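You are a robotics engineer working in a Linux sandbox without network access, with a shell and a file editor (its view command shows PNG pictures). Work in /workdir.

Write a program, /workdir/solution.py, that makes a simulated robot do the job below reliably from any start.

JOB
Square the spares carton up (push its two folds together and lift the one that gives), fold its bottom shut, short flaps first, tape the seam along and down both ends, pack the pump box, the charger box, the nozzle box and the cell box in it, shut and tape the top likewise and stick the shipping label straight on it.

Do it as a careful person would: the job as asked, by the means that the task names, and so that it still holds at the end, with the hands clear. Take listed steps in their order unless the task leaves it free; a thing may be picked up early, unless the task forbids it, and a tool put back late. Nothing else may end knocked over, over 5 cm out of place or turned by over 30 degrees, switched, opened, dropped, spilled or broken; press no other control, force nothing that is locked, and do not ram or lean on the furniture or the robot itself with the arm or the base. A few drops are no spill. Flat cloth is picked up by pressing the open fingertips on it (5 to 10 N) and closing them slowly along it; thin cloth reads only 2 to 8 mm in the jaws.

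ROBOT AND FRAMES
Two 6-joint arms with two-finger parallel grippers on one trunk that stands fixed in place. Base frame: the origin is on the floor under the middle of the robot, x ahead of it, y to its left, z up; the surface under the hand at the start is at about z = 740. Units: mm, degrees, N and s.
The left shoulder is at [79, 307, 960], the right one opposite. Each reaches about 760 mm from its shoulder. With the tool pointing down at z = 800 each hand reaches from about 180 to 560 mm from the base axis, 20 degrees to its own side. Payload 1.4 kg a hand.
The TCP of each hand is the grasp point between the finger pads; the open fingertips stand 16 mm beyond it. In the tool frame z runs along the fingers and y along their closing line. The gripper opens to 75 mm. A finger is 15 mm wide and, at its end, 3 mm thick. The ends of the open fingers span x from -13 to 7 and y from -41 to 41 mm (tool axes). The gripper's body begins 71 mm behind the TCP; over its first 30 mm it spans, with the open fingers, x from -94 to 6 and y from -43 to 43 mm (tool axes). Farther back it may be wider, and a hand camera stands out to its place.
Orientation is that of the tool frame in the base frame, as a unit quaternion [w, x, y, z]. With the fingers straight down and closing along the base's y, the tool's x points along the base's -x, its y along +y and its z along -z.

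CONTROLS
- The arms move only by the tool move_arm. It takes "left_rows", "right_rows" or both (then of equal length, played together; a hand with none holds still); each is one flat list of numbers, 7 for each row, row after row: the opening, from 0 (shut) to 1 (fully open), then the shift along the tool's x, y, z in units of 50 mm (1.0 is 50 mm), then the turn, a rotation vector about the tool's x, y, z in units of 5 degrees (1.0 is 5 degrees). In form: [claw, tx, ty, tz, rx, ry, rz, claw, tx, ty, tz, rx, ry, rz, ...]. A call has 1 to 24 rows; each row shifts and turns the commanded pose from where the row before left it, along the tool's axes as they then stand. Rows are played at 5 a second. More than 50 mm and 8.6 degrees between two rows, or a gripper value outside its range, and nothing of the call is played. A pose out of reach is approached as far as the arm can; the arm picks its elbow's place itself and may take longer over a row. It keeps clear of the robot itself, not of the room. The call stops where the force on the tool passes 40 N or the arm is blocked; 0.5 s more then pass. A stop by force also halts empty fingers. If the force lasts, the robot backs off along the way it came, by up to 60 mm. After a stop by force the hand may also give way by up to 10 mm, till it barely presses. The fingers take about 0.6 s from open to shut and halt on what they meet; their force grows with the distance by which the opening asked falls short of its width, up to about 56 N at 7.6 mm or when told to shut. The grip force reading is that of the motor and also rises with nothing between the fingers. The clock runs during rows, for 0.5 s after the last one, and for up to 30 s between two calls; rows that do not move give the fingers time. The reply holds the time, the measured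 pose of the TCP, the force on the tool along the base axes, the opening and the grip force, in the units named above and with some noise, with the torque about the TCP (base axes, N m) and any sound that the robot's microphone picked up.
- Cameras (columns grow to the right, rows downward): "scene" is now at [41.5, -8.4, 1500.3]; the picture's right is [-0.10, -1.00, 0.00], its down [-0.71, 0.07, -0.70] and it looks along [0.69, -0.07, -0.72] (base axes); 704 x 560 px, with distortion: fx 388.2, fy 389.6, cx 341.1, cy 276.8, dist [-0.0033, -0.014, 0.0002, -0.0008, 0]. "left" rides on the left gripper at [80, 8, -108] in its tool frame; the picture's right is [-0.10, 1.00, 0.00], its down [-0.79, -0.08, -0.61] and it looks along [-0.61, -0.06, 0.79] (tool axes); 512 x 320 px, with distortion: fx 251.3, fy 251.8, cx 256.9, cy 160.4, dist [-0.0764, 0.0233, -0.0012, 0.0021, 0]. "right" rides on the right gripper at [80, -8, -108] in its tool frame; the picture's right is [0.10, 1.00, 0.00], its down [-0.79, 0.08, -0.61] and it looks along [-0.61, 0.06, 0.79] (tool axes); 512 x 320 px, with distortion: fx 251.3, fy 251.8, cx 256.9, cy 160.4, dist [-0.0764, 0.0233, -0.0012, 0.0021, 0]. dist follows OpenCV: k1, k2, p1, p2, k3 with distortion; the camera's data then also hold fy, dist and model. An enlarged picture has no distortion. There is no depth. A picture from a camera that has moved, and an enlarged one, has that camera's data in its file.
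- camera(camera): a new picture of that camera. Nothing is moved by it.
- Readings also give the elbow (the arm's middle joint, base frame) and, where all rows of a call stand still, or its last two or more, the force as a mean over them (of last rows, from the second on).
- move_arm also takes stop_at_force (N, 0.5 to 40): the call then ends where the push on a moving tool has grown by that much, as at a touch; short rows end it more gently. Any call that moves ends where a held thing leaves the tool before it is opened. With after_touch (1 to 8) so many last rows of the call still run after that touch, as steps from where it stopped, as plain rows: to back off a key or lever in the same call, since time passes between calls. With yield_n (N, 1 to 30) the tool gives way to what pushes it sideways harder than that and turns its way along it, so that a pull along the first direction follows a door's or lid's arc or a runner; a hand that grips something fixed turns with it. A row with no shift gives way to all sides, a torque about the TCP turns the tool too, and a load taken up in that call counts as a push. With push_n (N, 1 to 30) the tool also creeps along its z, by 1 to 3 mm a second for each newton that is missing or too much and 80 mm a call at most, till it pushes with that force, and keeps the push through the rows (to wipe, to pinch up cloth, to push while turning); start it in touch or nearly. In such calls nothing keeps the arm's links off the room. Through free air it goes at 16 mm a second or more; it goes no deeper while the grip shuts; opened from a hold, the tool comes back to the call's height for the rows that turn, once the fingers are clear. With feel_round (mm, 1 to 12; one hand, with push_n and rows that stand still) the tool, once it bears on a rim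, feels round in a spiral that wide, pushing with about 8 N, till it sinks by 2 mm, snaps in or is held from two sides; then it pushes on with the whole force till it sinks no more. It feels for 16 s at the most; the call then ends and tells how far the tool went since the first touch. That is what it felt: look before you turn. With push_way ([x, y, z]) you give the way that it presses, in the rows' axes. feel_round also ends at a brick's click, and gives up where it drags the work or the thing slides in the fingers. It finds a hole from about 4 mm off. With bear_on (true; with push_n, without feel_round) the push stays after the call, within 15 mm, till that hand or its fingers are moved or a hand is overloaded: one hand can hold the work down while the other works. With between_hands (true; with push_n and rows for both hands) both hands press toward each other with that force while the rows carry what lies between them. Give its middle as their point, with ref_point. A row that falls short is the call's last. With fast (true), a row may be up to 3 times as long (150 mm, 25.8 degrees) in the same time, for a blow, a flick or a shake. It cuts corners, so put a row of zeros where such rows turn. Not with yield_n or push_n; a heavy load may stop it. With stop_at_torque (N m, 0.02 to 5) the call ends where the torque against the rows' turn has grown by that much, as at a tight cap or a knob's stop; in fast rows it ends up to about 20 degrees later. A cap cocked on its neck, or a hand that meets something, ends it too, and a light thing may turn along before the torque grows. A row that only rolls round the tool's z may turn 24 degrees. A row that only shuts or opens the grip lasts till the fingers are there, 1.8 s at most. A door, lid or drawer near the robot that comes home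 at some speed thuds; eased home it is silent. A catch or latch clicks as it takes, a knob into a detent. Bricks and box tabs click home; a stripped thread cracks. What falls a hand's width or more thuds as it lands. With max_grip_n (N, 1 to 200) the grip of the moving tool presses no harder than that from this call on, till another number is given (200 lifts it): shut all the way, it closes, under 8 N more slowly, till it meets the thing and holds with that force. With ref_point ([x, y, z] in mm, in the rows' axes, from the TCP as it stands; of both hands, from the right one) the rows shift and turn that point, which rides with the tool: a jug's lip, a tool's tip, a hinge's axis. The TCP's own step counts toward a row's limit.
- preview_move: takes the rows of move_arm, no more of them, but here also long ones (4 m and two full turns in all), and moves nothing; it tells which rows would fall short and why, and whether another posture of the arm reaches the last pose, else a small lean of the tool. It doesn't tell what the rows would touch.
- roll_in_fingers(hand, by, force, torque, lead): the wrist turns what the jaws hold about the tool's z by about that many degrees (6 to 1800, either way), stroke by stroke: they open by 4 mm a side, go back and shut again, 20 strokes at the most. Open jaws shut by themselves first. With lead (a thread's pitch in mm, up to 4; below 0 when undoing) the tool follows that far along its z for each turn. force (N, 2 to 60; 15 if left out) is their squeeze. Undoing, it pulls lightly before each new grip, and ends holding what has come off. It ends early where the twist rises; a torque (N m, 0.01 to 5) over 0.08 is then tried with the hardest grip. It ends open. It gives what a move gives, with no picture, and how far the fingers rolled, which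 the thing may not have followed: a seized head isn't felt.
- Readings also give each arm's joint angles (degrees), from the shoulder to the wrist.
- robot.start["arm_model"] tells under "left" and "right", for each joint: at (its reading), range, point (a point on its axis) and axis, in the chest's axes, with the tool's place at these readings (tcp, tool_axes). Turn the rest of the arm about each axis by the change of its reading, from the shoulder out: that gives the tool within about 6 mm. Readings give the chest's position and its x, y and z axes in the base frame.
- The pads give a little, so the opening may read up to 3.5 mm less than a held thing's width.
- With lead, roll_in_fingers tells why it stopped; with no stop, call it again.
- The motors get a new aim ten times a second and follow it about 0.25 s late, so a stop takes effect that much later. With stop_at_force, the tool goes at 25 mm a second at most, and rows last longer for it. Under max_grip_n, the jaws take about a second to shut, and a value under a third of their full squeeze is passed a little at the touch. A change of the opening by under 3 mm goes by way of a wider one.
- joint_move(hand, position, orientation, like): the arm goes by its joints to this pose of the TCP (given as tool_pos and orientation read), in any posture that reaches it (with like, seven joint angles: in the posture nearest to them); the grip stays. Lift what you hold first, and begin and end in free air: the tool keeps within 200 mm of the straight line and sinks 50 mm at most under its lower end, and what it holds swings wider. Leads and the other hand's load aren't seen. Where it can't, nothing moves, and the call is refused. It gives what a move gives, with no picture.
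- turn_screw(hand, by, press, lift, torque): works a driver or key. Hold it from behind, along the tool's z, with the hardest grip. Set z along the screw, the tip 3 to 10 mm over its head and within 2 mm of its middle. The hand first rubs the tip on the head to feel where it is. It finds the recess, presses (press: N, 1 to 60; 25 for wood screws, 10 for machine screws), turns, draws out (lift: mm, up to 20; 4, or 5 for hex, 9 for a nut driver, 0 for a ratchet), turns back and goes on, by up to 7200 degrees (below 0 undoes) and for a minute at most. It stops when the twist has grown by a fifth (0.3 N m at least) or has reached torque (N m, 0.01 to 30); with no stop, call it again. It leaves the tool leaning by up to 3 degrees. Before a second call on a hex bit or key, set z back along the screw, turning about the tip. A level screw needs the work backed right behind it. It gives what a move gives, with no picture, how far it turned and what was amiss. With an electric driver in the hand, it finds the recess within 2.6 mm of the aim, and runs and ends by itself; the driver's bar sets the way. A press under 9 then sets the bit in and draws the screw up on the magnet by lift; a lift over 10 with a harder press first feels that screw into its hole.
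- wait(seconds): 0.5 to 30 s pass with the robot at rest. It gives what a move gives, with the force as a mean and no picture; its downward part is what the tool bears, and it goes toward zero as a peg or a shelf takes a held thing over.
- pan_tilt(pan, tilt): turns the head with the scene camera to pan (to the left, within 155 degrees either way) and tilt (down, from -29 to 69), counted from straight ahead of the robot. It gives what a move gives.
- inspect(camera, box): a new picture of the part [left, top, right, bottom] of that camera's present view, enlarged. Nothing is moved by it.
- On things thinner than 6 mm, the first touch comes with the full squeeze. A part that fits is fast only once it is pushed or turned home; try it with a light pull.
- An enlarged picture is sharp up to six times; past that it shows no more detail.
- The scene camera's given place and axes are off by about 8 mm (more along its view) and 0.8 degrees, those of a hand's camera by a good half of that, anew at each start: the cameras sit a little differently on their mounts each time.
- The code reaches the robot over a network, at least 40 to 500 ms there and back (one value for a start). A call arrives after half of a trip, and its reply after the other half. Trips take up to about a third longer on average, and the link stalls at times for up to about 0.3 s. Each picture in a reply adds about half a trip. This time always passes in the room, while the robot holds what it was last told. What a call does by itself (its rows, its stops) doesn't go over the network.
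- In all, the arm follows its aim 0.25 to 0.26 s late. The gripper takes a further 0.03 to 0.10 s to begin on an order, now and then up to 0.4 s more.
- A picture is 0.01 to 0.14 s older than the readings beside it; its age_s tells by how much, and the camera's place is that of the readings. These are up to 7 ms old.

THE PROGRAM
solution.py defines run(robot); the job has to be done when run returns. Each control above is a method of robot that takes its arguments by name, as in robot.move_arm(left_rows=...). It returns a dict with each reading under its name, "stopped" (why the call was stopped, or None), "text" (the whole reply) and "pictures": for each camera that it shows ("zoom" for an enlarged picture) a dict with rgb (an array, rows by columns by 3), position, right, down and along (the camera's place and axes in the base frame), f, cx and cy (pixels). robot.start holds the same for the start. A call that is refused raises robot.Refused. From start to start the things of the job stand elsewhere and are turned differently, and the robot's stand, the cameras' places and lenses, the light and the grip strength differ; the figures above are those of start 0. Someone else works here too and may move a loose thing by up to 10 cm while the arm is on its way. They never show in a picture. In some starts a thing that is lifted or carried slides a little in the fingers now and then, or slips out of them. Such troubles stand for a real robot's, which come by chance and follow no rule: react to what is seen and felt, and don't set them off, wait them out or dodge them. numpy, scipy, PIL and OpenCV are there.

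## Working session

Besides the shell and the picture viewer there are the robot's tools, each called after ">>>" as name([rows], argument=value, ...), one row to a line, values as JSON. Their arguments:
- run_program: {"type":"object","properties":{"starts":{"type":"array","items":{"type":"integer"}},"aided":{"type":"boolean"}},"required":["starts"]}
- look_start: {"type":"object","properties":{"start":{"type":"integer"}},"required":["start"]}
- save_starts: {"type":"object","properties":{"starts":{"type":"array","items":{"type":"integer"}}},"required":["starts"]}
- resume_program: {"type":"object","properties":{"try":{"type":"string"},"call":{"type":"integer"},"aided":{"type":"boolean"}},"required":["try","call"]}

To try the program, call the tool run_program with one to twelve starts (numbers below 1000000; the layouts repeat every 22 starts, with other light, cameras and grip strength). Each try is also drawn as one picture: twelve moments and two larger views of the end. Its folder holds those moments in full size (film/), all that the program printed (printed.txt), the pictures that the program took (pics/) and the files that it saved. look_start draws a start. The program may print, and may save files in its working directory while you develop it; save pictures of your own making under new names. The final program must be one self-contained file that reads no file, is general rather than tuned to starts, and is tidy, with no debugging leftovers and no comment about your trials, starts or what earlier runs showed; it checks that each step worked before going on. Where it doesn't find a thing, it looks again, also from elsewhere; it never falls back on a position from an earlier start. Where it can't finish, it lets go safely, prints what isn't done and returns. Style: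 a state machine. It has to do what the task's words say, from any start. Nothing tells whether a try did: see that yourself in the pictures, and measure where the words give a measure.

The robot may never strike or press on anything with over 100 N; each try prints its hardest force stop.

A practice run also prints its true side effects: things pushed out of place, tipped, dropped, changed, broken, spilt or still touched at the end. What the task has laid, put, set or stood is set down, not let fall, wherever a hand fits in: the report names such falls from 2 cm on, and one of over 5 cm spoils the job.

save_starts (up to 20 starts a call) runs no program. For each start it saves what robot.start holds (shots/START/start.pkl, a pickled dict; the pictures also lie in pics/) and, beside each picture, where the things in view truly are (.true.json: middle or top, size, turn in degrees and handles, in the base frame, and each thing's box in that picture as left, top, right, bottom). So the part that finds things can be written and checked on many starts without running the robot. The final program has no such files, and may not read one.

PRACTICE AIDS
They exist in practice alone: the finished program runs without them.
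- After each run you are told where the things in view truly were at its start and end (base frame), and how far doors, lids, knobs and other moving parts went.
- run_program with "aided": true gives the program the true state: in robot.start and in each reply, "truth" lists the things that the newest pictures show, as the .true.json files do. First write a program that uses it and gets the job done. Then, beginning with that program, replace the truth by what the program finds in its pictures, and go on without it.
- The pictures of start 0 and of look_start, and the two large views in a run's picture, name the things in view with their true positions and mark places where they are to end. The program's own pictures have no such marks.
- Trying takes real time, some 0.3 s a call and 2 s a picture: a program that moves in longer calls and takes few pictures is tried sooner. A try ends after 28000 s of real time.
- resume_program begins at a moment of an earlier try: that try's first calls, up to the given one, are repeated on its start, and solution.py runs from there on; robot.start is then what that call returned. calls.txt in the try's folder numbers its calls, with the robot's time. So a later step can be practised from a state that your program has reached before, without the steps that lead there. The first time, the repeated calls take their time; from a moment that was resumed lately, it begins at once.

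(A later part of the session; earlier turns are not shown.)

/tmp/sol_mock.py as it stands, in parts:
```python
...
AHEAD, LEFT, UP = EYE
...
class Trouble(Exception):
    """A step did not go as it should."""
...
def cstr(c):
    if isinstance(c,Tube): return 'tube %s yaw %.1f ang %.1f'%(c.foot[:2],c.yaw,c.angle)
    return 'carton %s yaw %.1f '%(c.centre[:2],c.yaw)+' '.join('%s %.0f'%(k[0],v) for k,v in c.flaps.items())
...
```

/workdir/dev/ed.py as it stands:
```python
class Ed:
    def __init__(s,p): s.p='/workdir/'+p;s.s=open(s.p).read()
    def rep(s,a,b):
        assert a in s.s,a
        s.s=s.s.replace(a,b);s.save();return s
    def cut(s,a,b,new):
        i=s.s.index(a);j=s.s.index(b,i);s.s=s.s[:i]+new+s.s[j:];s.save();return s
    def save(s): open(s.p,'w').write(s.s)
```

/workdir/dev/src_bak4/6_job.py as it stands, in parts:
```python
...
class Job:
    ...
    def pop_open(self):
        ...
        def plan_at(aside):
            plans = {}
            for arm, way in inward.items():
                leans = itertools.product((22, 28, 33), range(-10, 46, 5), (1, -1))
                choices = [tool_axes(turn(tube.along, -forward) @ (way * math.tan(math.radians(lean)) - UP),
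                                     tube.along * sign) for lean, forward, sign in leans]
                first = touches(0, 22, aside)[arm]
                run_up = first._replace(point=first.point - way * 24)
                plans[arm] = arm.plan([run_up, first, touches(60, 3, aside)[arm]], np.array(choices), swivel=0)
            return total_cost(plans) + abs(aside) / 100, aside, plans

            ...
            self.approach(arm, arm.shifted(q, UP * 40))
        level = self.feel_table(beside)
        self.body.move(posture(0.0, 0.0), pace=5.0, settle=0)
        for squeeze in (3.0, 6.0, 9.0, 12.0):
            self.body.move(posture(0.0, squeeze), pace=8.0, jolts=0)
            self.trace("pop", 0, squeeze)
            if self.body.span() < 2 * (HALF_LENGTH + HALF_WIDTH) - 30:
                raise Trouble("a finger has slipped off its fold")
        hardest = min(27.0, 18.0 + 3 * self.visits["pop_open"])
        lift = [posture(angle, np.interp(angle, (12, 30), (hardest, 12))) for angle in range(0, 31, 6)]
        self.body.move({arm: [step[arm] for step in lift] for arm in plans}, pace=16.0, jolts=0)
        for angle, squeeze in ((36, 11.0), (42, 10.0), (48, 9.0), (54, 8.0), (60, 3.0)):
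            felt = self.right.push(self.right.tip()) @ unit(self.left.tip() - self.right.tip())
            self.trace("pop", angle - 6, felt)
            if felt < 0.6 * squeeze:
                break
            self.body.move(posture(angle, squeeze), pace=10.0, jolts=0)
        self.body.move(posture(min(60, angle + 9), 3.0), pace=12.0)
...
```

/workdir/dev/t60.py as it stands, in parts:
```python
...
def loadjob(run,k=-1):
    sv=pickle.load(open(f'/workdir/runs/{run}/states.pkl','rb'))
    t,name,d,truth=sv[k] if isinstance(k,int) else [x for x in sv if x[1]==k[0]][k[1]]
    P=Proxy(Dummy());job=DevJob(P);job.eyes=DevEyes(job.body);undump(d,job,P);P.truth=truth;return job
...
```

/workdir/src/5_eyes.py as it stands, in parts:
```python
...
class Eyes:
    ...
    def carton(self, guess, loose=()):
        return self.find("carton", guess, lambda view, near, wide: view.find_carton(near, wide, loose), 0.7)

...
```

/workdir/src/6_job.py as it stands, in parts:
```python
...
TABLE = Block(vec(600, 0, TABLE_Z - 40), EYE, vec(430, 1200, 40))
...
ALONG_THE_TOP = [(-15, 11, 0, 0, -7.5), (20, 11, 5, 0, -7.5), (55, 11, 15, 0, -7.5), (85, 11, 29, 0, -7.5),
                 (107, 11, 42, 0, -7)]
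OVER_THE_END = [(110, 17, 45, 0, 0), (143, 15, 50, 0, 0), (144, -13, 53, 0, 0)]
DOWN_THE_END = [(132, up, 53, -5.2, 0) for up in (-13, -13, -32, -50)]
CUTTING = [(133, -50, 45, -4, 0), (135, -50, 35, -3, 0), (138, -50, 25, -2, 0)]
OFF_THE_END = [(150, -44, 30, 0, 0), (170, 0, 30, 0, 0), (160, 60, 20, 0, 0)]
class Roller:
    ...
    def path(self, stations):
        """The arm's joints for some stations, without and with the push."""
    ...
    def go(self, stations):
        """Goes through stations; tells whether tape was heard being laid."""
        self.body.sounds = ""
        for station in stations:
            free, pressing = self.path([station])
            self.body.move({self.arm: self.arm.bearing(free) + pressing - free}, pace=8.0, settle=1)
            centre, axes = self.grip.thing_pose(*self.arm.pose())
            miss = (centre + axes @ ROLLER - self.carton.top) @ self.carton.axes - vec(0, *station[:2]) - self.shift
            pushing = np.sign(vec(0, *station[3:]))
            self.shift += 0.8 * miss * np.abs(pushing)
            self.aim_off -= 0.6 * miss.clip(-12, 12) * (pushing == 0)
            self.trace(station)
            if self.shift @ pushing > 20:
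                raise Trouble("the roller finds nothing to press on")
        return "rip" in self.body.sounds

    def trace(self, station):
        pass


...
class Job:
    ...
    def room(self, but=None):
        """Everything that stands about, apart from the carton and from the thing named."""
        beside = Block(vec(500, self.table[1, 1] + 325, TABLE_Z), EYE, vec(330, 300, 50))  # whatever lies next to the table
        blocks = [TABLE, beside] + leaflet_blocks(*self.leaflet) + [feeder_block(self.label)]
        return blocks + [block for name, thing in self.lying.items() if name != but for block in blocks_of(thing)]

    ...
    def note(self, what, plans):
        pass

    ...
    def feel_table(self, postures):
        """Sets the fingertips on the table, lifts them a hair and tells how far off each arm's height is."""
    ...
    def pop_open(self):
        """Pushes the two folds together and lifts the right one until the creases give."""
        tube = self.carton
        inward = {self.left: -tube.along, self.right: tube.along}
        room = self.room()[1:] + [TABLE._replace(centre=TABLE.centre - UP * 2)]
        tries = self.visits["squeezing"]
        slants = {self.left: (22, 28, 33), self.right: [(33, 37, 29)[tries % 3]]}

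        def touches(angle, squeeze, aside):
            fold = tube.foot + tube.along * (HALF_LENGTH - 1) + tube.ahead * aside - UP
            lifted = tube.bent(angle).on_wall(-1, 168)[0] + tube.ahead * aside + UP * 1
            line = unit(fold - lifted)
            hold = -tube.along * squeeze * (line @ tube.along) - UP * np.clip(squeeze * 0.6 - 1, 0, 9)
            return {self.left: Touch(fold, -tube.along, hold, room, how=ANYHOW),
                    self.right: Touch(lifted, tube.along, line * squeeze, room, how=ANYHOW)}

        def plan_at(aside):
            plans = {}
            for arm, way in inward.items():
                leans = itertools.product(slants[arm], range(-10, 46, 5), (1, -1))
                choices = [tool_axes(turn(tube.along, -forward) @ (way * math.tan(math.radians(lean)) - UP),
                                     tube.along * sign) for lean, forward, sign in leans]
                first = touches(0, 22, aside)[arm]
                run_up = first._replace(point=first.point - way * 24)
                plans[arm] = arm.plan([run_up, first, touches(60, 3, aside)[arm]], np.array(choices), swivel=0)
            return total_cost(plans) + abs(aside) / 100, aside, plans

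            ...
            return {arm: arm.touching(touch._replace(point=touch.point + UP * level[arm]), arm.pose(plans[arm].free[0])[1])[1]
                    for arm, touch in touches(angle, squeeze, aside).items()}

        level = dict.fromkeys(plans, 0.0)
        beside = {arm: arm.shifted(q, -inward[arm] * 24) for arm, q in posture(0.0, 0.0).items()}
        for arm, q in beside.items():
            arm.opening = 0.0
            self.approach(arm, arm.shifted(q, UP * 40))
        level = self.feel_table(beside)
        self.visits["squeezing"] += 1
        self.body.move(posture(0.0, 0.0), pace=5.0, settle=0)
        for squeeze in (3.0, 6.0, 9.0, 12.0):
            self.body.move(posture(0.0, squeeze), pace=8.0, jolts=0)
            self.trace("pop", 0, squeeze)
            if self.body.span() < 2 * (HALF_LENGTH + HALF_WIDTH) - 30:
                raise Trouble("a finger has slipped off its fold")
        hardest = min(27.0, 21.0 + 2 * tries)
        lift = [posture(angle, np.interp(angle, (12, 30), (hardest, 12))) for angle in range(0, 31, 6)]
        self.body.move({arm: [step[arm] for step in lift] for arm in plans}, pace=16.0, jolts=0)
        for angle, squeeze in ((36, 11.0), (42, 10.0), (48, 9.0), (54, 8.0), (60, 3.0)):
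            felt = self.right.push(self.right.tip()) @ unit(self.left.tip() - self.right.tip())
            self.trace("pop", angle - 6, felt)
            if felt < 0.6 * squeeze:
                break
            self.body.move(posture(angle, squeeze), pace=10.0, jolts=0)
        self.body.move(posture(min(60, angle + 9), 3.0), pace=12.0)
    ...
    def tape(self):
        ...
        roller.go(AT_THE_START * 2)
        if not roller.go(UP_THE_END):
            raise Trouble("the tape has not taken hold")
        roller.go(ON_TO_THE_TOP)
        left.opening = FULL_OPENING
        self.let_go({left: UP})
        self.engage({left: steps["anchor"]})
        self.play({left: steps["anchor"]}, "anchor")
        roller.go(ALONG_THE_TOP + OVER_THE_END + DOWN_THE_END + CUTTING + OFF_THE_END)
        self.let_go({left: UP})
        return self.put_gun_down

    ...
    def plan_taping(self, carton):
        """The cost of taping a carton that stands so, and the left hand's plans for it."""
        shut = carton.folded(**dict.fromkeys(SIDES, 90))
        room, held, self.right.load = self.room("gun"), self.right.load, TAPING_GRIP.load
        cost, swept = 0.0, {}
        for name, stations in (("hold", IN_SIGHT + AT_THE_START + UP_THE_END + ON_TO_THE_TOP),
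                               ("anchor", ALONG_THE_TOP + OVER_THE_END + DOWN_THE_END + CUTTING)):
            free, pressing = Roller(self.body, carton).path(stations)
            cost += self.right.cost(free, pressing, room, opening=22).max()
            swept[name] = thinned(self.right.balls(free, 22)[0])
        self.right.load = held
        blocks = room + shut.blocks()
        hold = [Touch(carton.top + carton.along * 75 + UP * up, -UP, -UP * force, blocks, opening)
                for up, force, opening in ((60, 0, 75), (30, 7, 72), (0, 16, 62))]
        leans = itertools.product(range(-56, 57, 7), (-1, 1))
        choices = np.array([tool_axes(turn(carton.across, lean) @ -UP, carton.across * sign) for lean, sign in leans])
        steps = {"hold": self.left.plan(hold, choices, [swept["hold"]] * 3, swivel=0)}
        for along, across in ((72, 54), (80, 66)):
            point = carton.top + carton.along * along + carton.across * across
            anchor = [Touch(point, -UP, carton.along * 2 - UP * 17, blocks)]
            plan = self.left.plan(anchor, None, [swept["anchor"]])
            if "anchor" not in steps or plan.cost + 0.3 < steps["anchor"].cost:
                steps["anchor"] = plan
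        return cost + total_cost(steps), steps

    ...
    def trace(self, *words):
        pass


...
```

```bash
cd /workdir && python3 - <<'E'
import sys;sys.path.insert(0,'dev')
from ed import Ed
e=Ed('src/6_job.py')
e.rep('''        room = self.room()[1:] + [TABLE._replace(centre=TABLE.centre - UP * 2)]

''','''        room = self.room()[1:] + [TABLE._replace(centre=TABLE.centre - UP * 2)]
        tries = self.visits["squeezing"]
        slants = {self.left: (22, 28, 33), self.right: (33, 37, 29)[tries % 3:][:1]}

''')
e.rep('''(33, 37, 29)[tries % 3:][:1]}''','''[(33, 37, 29)[tries % 3]]}''')
e.rep('''leans = itertools.product((22, 28, 33), range(-10, 46, 5), (1, -1))''','''leans = itertools.product(slants[arm], range(-10, 46, 5), (1, -1))''')
e.rep('''        level = self.feel_table(beside)
''','''        level = self.feel_table(beside)
        self.visits["squeezing"] += 1
''')
e.rep('''        hardest = min(27.0, 18.0 + 3 * self.visits["pop_open"])
''','''        hardest = min(27.0, 21.0 + 2 * tries)
''')
E
cat /tmp/mockA.txt | tail -n 1 | cut -c1-100; grep -n -A48 -m1 "== tape" runs/080_start6/log.txt | cut -c1-170
```

```text
10 [ 420. -150.] 1708s 660calls 43cpu pop:0.4/6.3 <pop_open: gun> pop:0.4/2.0 in:0.9 in:1.4 ferry:5.
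146:== tape 822
147-  see carton [ 436.8 -152.3] yaw 40.8 l 86 r 100 f 49 n 50 err [-6 -4  0 -8  6  0  0]
148-  gun seen-model roller [-2.7 -0.6  0. ] rot [-0.1  0.7 -1.5] true-seen [5.8 2.4 4.7]
149-  plan hold l 0.04 (-49,54)-(-49,54)
150-    hold 0 l[ 0.2 -0.3 -0.5] r[-0.3  0.2 -0.5] [377.0, -205.0, 876.0] y-49 t90 bbf=49.1 fbf=49.9 lbf=93.9 lw=89.7 rbf=94.2
151-    hold 1 l[ 0.4 -0.4 -6.1] r[-0.1  0.3 -0.6] [376.0, -205.0, 876.0] y-49 t90 bbf=65.9 fbf=64.4 lbf=93.9 lw=89.7 rbf=94.1
152-    hold 2 l[  1.   -1.  -16.5] r[-0.1  0.3 -0.6] [376.0, -205.0, 876.0] y-49 t90 bbf=90.5 fbf=90.5 lbf=93.9 lw=89.6 rbf=94.1
153-  see carton [ 435.9 -152. ] yaw 40.2 l 86 r 100 f 90 n 90 err [-6 -4 -1 -8  6  0  0]
154-    roll -160 -50 -25 0 0 | -2 -161 -47 | F [ 1.7  0.4 -0.5] sh 0 0 0 | ao 1 0 -2  [376.0, -205.0, 876.0] y-4
155-    roll -160 -50 -25 0 0 | -0 -161 -47 | F [ 2.1  0.5 -0.8] sh 0 0 0 | ao 1 1 -4  [376.0, -205.0, 876.0] y-4
156-    roll -132 -50 -25 5 0 | -1 -128 -48 | F [ 0.9  5.5 -2.1] sh 0 4 0 | ao 2 1 -5 rip [374.0, -203.0, 877.0] y-4
157-    roll -132 -50 -25 5 0 | 1 -127 -51 | F [ 0.4  5.6 -1.8] sh 0 4 0 | ao 1 1 -5  [374.0, -203.0, 877.0] y-4
158-    roll -132 -28 -25 5 0 | -1 -122 -33 | F [-0.1  4.9 -0.6] sh 0 9 0 | ao 2 1 -2  [370.0, -200.0, 879.0] y-4
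159-    roll -132 -7 -25 5 0 | -0 -117 -7 | F [ 0.1  5.  -1. ] sh 0 13 0 | ao 2 1 -2 rip [368.0, -198.0, 879.0] y-4
160-    roll -140 -6 -25 0 0 | 2 -128 -5 | F [-0.3  0.5 -1.2] sh 0 13 0 | ao 1 2 -2  [372.0, -202.0, 878.0] y-4
161-    roll -140 21 -22 0 0 | -0 -127 19 | F [ 0.4  0.1 -0.7] sh 0 13 0 | ao 1 2 -1  [373.0, -203.0, 877.0] y-4
162-    roll -108 23 -8 0 0 | 1 -96 25 | F [ 0.6  0.  -1.1] sh 0 13 0 | ao 0 3 -2  [373.0, -203.0, 877.0] y-4
163-    roll -108 11 0 0 -5 | -5 -92 5 | F [ 0.8 -0.  -5. ] sh 0 13 -5 | ao 3 2 -2 rip [376.0, -206.0, 876.0] y-4
164-    roll -108 11 0 0 -8 | -1 -94 3 | F [ 1.5  0.1 -8.3] sh 0 13 -7 | ao 4 2 -2  [376.0, -206.0, 876.0] y-4
165-    roll -80 11 0 0 -8 | 5 -82 4 | F [ 0.4  0.8 -7.7] sh 0 13 -7 | ao 1 9 -2  [376.0, -206.0, 876.0] y-4
166-    roll -50 11 0 0 -8 | 4 -47 4 | F [-0.2  0.8 -7.3] sh 0 13 -7 | ao -2 15 -2 rip [376.0, -206.0, 876.0] y-4
167-  plan  l 0.72 (-109,26)-(-109,26)
168-    anchor 0 l[ -0.8   0.2 -16.3] r[-0.   0.5 -7.2] [374.0, -207.0, 876.0] y-48 t90 bbf=90.4 fbf=90.6 lbf=95.1 lw=89.5 rbf=94.5
169-    roll -15 11 0 0 -8 | 2 -1 4 | F [-0.7  0.6 -7.1] sh 0 13 -7 | ao -3 15 -2 rip, rip [374.0, -207.0, 876.0] y-4
170-    roll 20 11 5 0 -8 | 1 35 5 | F [-0.7  0.5 -7. ] sh 0 13 -6 | ao -4 14 -2 rip [374.0, -207.0, 876.0] y-4
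171-    roll 55 11 15 0 -8 | -2 75 5 | F [-0.   0.4 -7.6] sh 0 13 -6 | ao -2 10 -2 rip, rip [374.0, -207.0, 876.0] y-4
172-    roll 85 11 29 0 -8 | -3 102 5 | F [-0.   0.3 -7.5] sh 0 13 -6 | ao -1 8 -2 rip, rip [374.0, -207.0, 876.0] y-4
173-    roll 107 11 42 0 -7 | -11 136 -22 | F [ 0.1 -0.3 -2.5] sh 0 13 -28 | ao 6 0 -2  [375.0, -206.0, 876.0] y-4
174-tape: the roller finds nothing to press on
175-== put_gun_down 928
176-    load gun r[-0.1 -0.3 -1.2] [375.0, -206.0, 876.0] y-48 t90 fbf=90.5 rbf=94.5
177-== check_tape 941
178-  see carton [ 435.7 -153.7] yaw 40.7 l 86 r 100 f 98 n 97 err [-4 -6 -1 -9  5  7  6]
179-  tape [ 1.  1.  1.  1. -1.]
180-the seam is not taped all along
181-== fold_long 941
182-  see carton [ 435.8 -153.3] yaw 40.8 l 86 r 100 f 96 n 96 err [-4 -5 -1 -9  5  6  5]
183-== fetch_gun 941
184-red[508 -523 41]     grip gun 21.8 r[ 0.4  0.2 -0.8] [375.0, -206.0, 876.0] y-48 t90 fbf=90.5 rbf=94.5
185-== tape 956
186-  see carton [ 435.9 -153.5] yaw 40.7 l 86 r 100 f 97 n 96 err [-4 -6 -1 -9  5  7  5]
187-  gun seen-model roller [-3.   0.2 -0.1] rot [-0.4  0.9 -1.5] true-seen [6.4 1.7 4.1]
188-  plan hold l 0.04 (-49,54)-(-49,54)
189-    hold 0 l[-0.1  0.  -0.3] r[-0.6 -0.3 -0.5] [375.0, -206.0, 876.0] y-48 t90 bbf=90.5 fbf=90.5 lbf=95.1 lw=89.5 rbf=94.5
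190-    hold 1 l[ 0.4 -0.3 -2.3] r[-0.6 -0.3 -0.5] [375.0, -206.0, 876.0] y-48 t90 bbf=90.5 fbf=90.5 lbf=95.1 lw=89.5 rbf=94.5
191-    hold 2 l[  2.9  -3.1 -19.7] r[-0.6 -0.3 -0.5] [377.0, -204.0, 876.0] y-48 t90 bbf=90.5 fbf=90.5 lbf=95.1 lw=89.5 rbf=94.5
192-  see carton [ 437.1 -151.4] yaw 39.9 l 86 r 100 f 90 n 90 err [-4 -5 -2 -9  5  0  0]
193-    roll -160 -50 -25 0 0 | 3 -160 -46 | F [-1.5  0.1 -0.9] sh 0 0 0 | ao -2 0 -2  [377.0, -204.0, 876.0] y-4
194-    roll -160 -50 -25 0 0 | 1 -159 -49 | F [-1.7 -0.1 -0.8] sh 0 0 0 | ao -2 -1 -3  [377.0, -204.0, 876.0] y-4
```

```bash
cd /workdir && export OMP_NUM_THREADS=1 OPENBLAS_NUM_THREADS=1 && python3 - <<'E'
import sys;sys.path.insert(0,'dev')
from ed import Ed
e=Ed('src/6_job.py')
e.rep('''        self.body.sounds = ""
        for station in stations:
''','''        self.body.sounds, touches = "", 0
        for station in stations:
''')
e.cut('''            self.shift += 0.8 * miss''','''        return "rip" in''','''            touches += pushing.any()
            if miss @ pushing < 18:  # else it has run over an edge
                self.shift += (0.8 if touches < 3 else 0.25) * miss * np.abs(pushing)
            self.aim_off -= 0.5 * miss.clip(-12, 12) * (pushing == 0)
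            self.trace(station)
''')
e.rep('(107, 11, 42, 0, -7)]','(105, 11, 41, 0, -7)]')
e.rep('''        roller.go(ALONG_THE_TOP + OVER_THE_END + DOWN_THE_END + CUTTING + OFF_THE_END)
''','''        roller.go(ALONG_THE_TOP)
        roller.go(OVER_THE_END + DOWN_THE_END + CUTTING + OFF_THE_END)
''')
e.rep('''-UP, -UP * force, blocks, opening)
                for up, force''','''-UP, -(UP + carton.along / 6) * force, blocks, opening)
                for up, force''')
E
grep -A34 -m1 "== tape" runs/080_start101/log.txt | tail -14 | cut -c1-190
cat > dev/t64.py <<'E'
exec(open('/workdir/dev/t60.py').read().split("\nif __name__")[0])
print=builtins.print
job=loadjob('080_start101',('tape',0));c=job.carton;print(cstr(c))
cost,steps=job.plan_taping(c);print(cost,{k:(p.cost,p.free[-1]) for k,p in steps.items()});job.note('a',{job.left:steps['anchor']})
E
python3 dev/t64.py
```

```text
  plan  l 0.73 (-111,26)-(-111,26)
    anchor 0 l[  0.1   0.4 -15.8] r[-0.1  0.7 -6.5] [368.0, -212.0, 876.0] y-51 t90 bbf=90.2 fbf=90.3 lbf=92.7 lw=91.7 rbf=90.2
    roll -15 11 0 0 -8 | 1 -9 8 | F [ 1.1  0.8 -7.8] sh 0 6 -3 | ao -0 12 -0 rip [368.0, -212.0, 876.0] y-5
    roll 20 11 5 0 -8 | -1 30 8 | F [ 0.7  0.5 -7.6] sh 0 6 -3 | ao -0 9 -0 rip [368.0, -212.0, 876.0] y-5
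    roll 55 11 15 0 -8 | -1 62 8 | F [ 0.2  0.5 -7.4] sh 0 6 -3 | ao 1 8 -0 rip, rip [369.0, -212.0, 876.0] y-5
    roll 85 11 29 0 -8 | -2 95 8 | F [ 1.3 -0.5 -8.2] sh 0 6 -3 | ao 2 6 -0 rip [369.0, -211.0, 876.0] y-5
    roll 107 11 42 0 -7 | -3 114 8 | F [ 2.1 -0.9 -7.2] sh 0 6 -3 | ao 4 5 -0 rip [369.0, -211.0, 876.0] y-5
    roll 110 17 45 0 0 | -4 112 15 | F [ 2.7 -1.  -0.3] sh 0 6 -3 | ao 6 7 -1  [370.0, -211.0, 876.0] y-5
    roll 143 15 50 0 0 | -24 113 24 | F [11.1 -6.2 -2.3] sh 0 6 -3 | ao 13 14 -8  [370.0, -210.0, 876.0] y-5
    roll 144 -13 53 0 0 | -10 131 7 | F [ 16.3 -14.7  -6.9] sh 0 6 -3 | ao 20 21 -15  [370.0, -210.0, 876.0] y-5
    roll 132 -13 53 -5 0 | -14 98 11 | F [ 1.4 -0.7 -3.2] sh 0 -26 -3 | ao 27 21 -22 rip [371.0, -210.0, 876.0] y-5
tape: the roller finds nothing to press on
== put_gun_down 1019
    load gun r[-0.2  0.4 -1. ] [371.0, -210.0, 876.0] y-51 t90 rbf=90.7
carton [ 428.8 -151.6] yaw 38.7 l 90 r 87 f 50 n 50
0.6396745167314379 {'hold': (0.020899831660053613, array([52. , 34.7, 67.2, 45.7, 91.6,  3.1])), 'anchor': (0.4871132885626745, array([ 31.7,  49.2,  50.4,  60. ,  40.7, -28.1]))}
  plan a l 0.49 (-108,38)-(-108,38)
```

```bash
cd /workdir && export OMP_NUM_THREADS=1 OPENBLAS_NUM_THREADS=1 && python3 - <<'E'
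import sys;sys.path.insert(0,'dev')
from ed import Ed
e=Ed('src/6_job.py')
e.rep('''            self.trace(station)
''','''            self.trace(station)
            if np.abs(miss * (pushing == 0)).max() > 28:
                raise Trouble("the gun is held up")
''')
E
python3 dev/build.py VERBOSE=1 RECOVER=4 && python3 dev/mock.py 12 14
```

```text
12 [ 420. -150.] 1742s 674calls 42cpu <stand: cell> <The job is done.>
14 [ 420. -150.] 1764s 681calls 47cpu pop:17.3/2.2 <pop_open: pump> pop:0.3/2.2 <stand: pump> <The job is done.>
```

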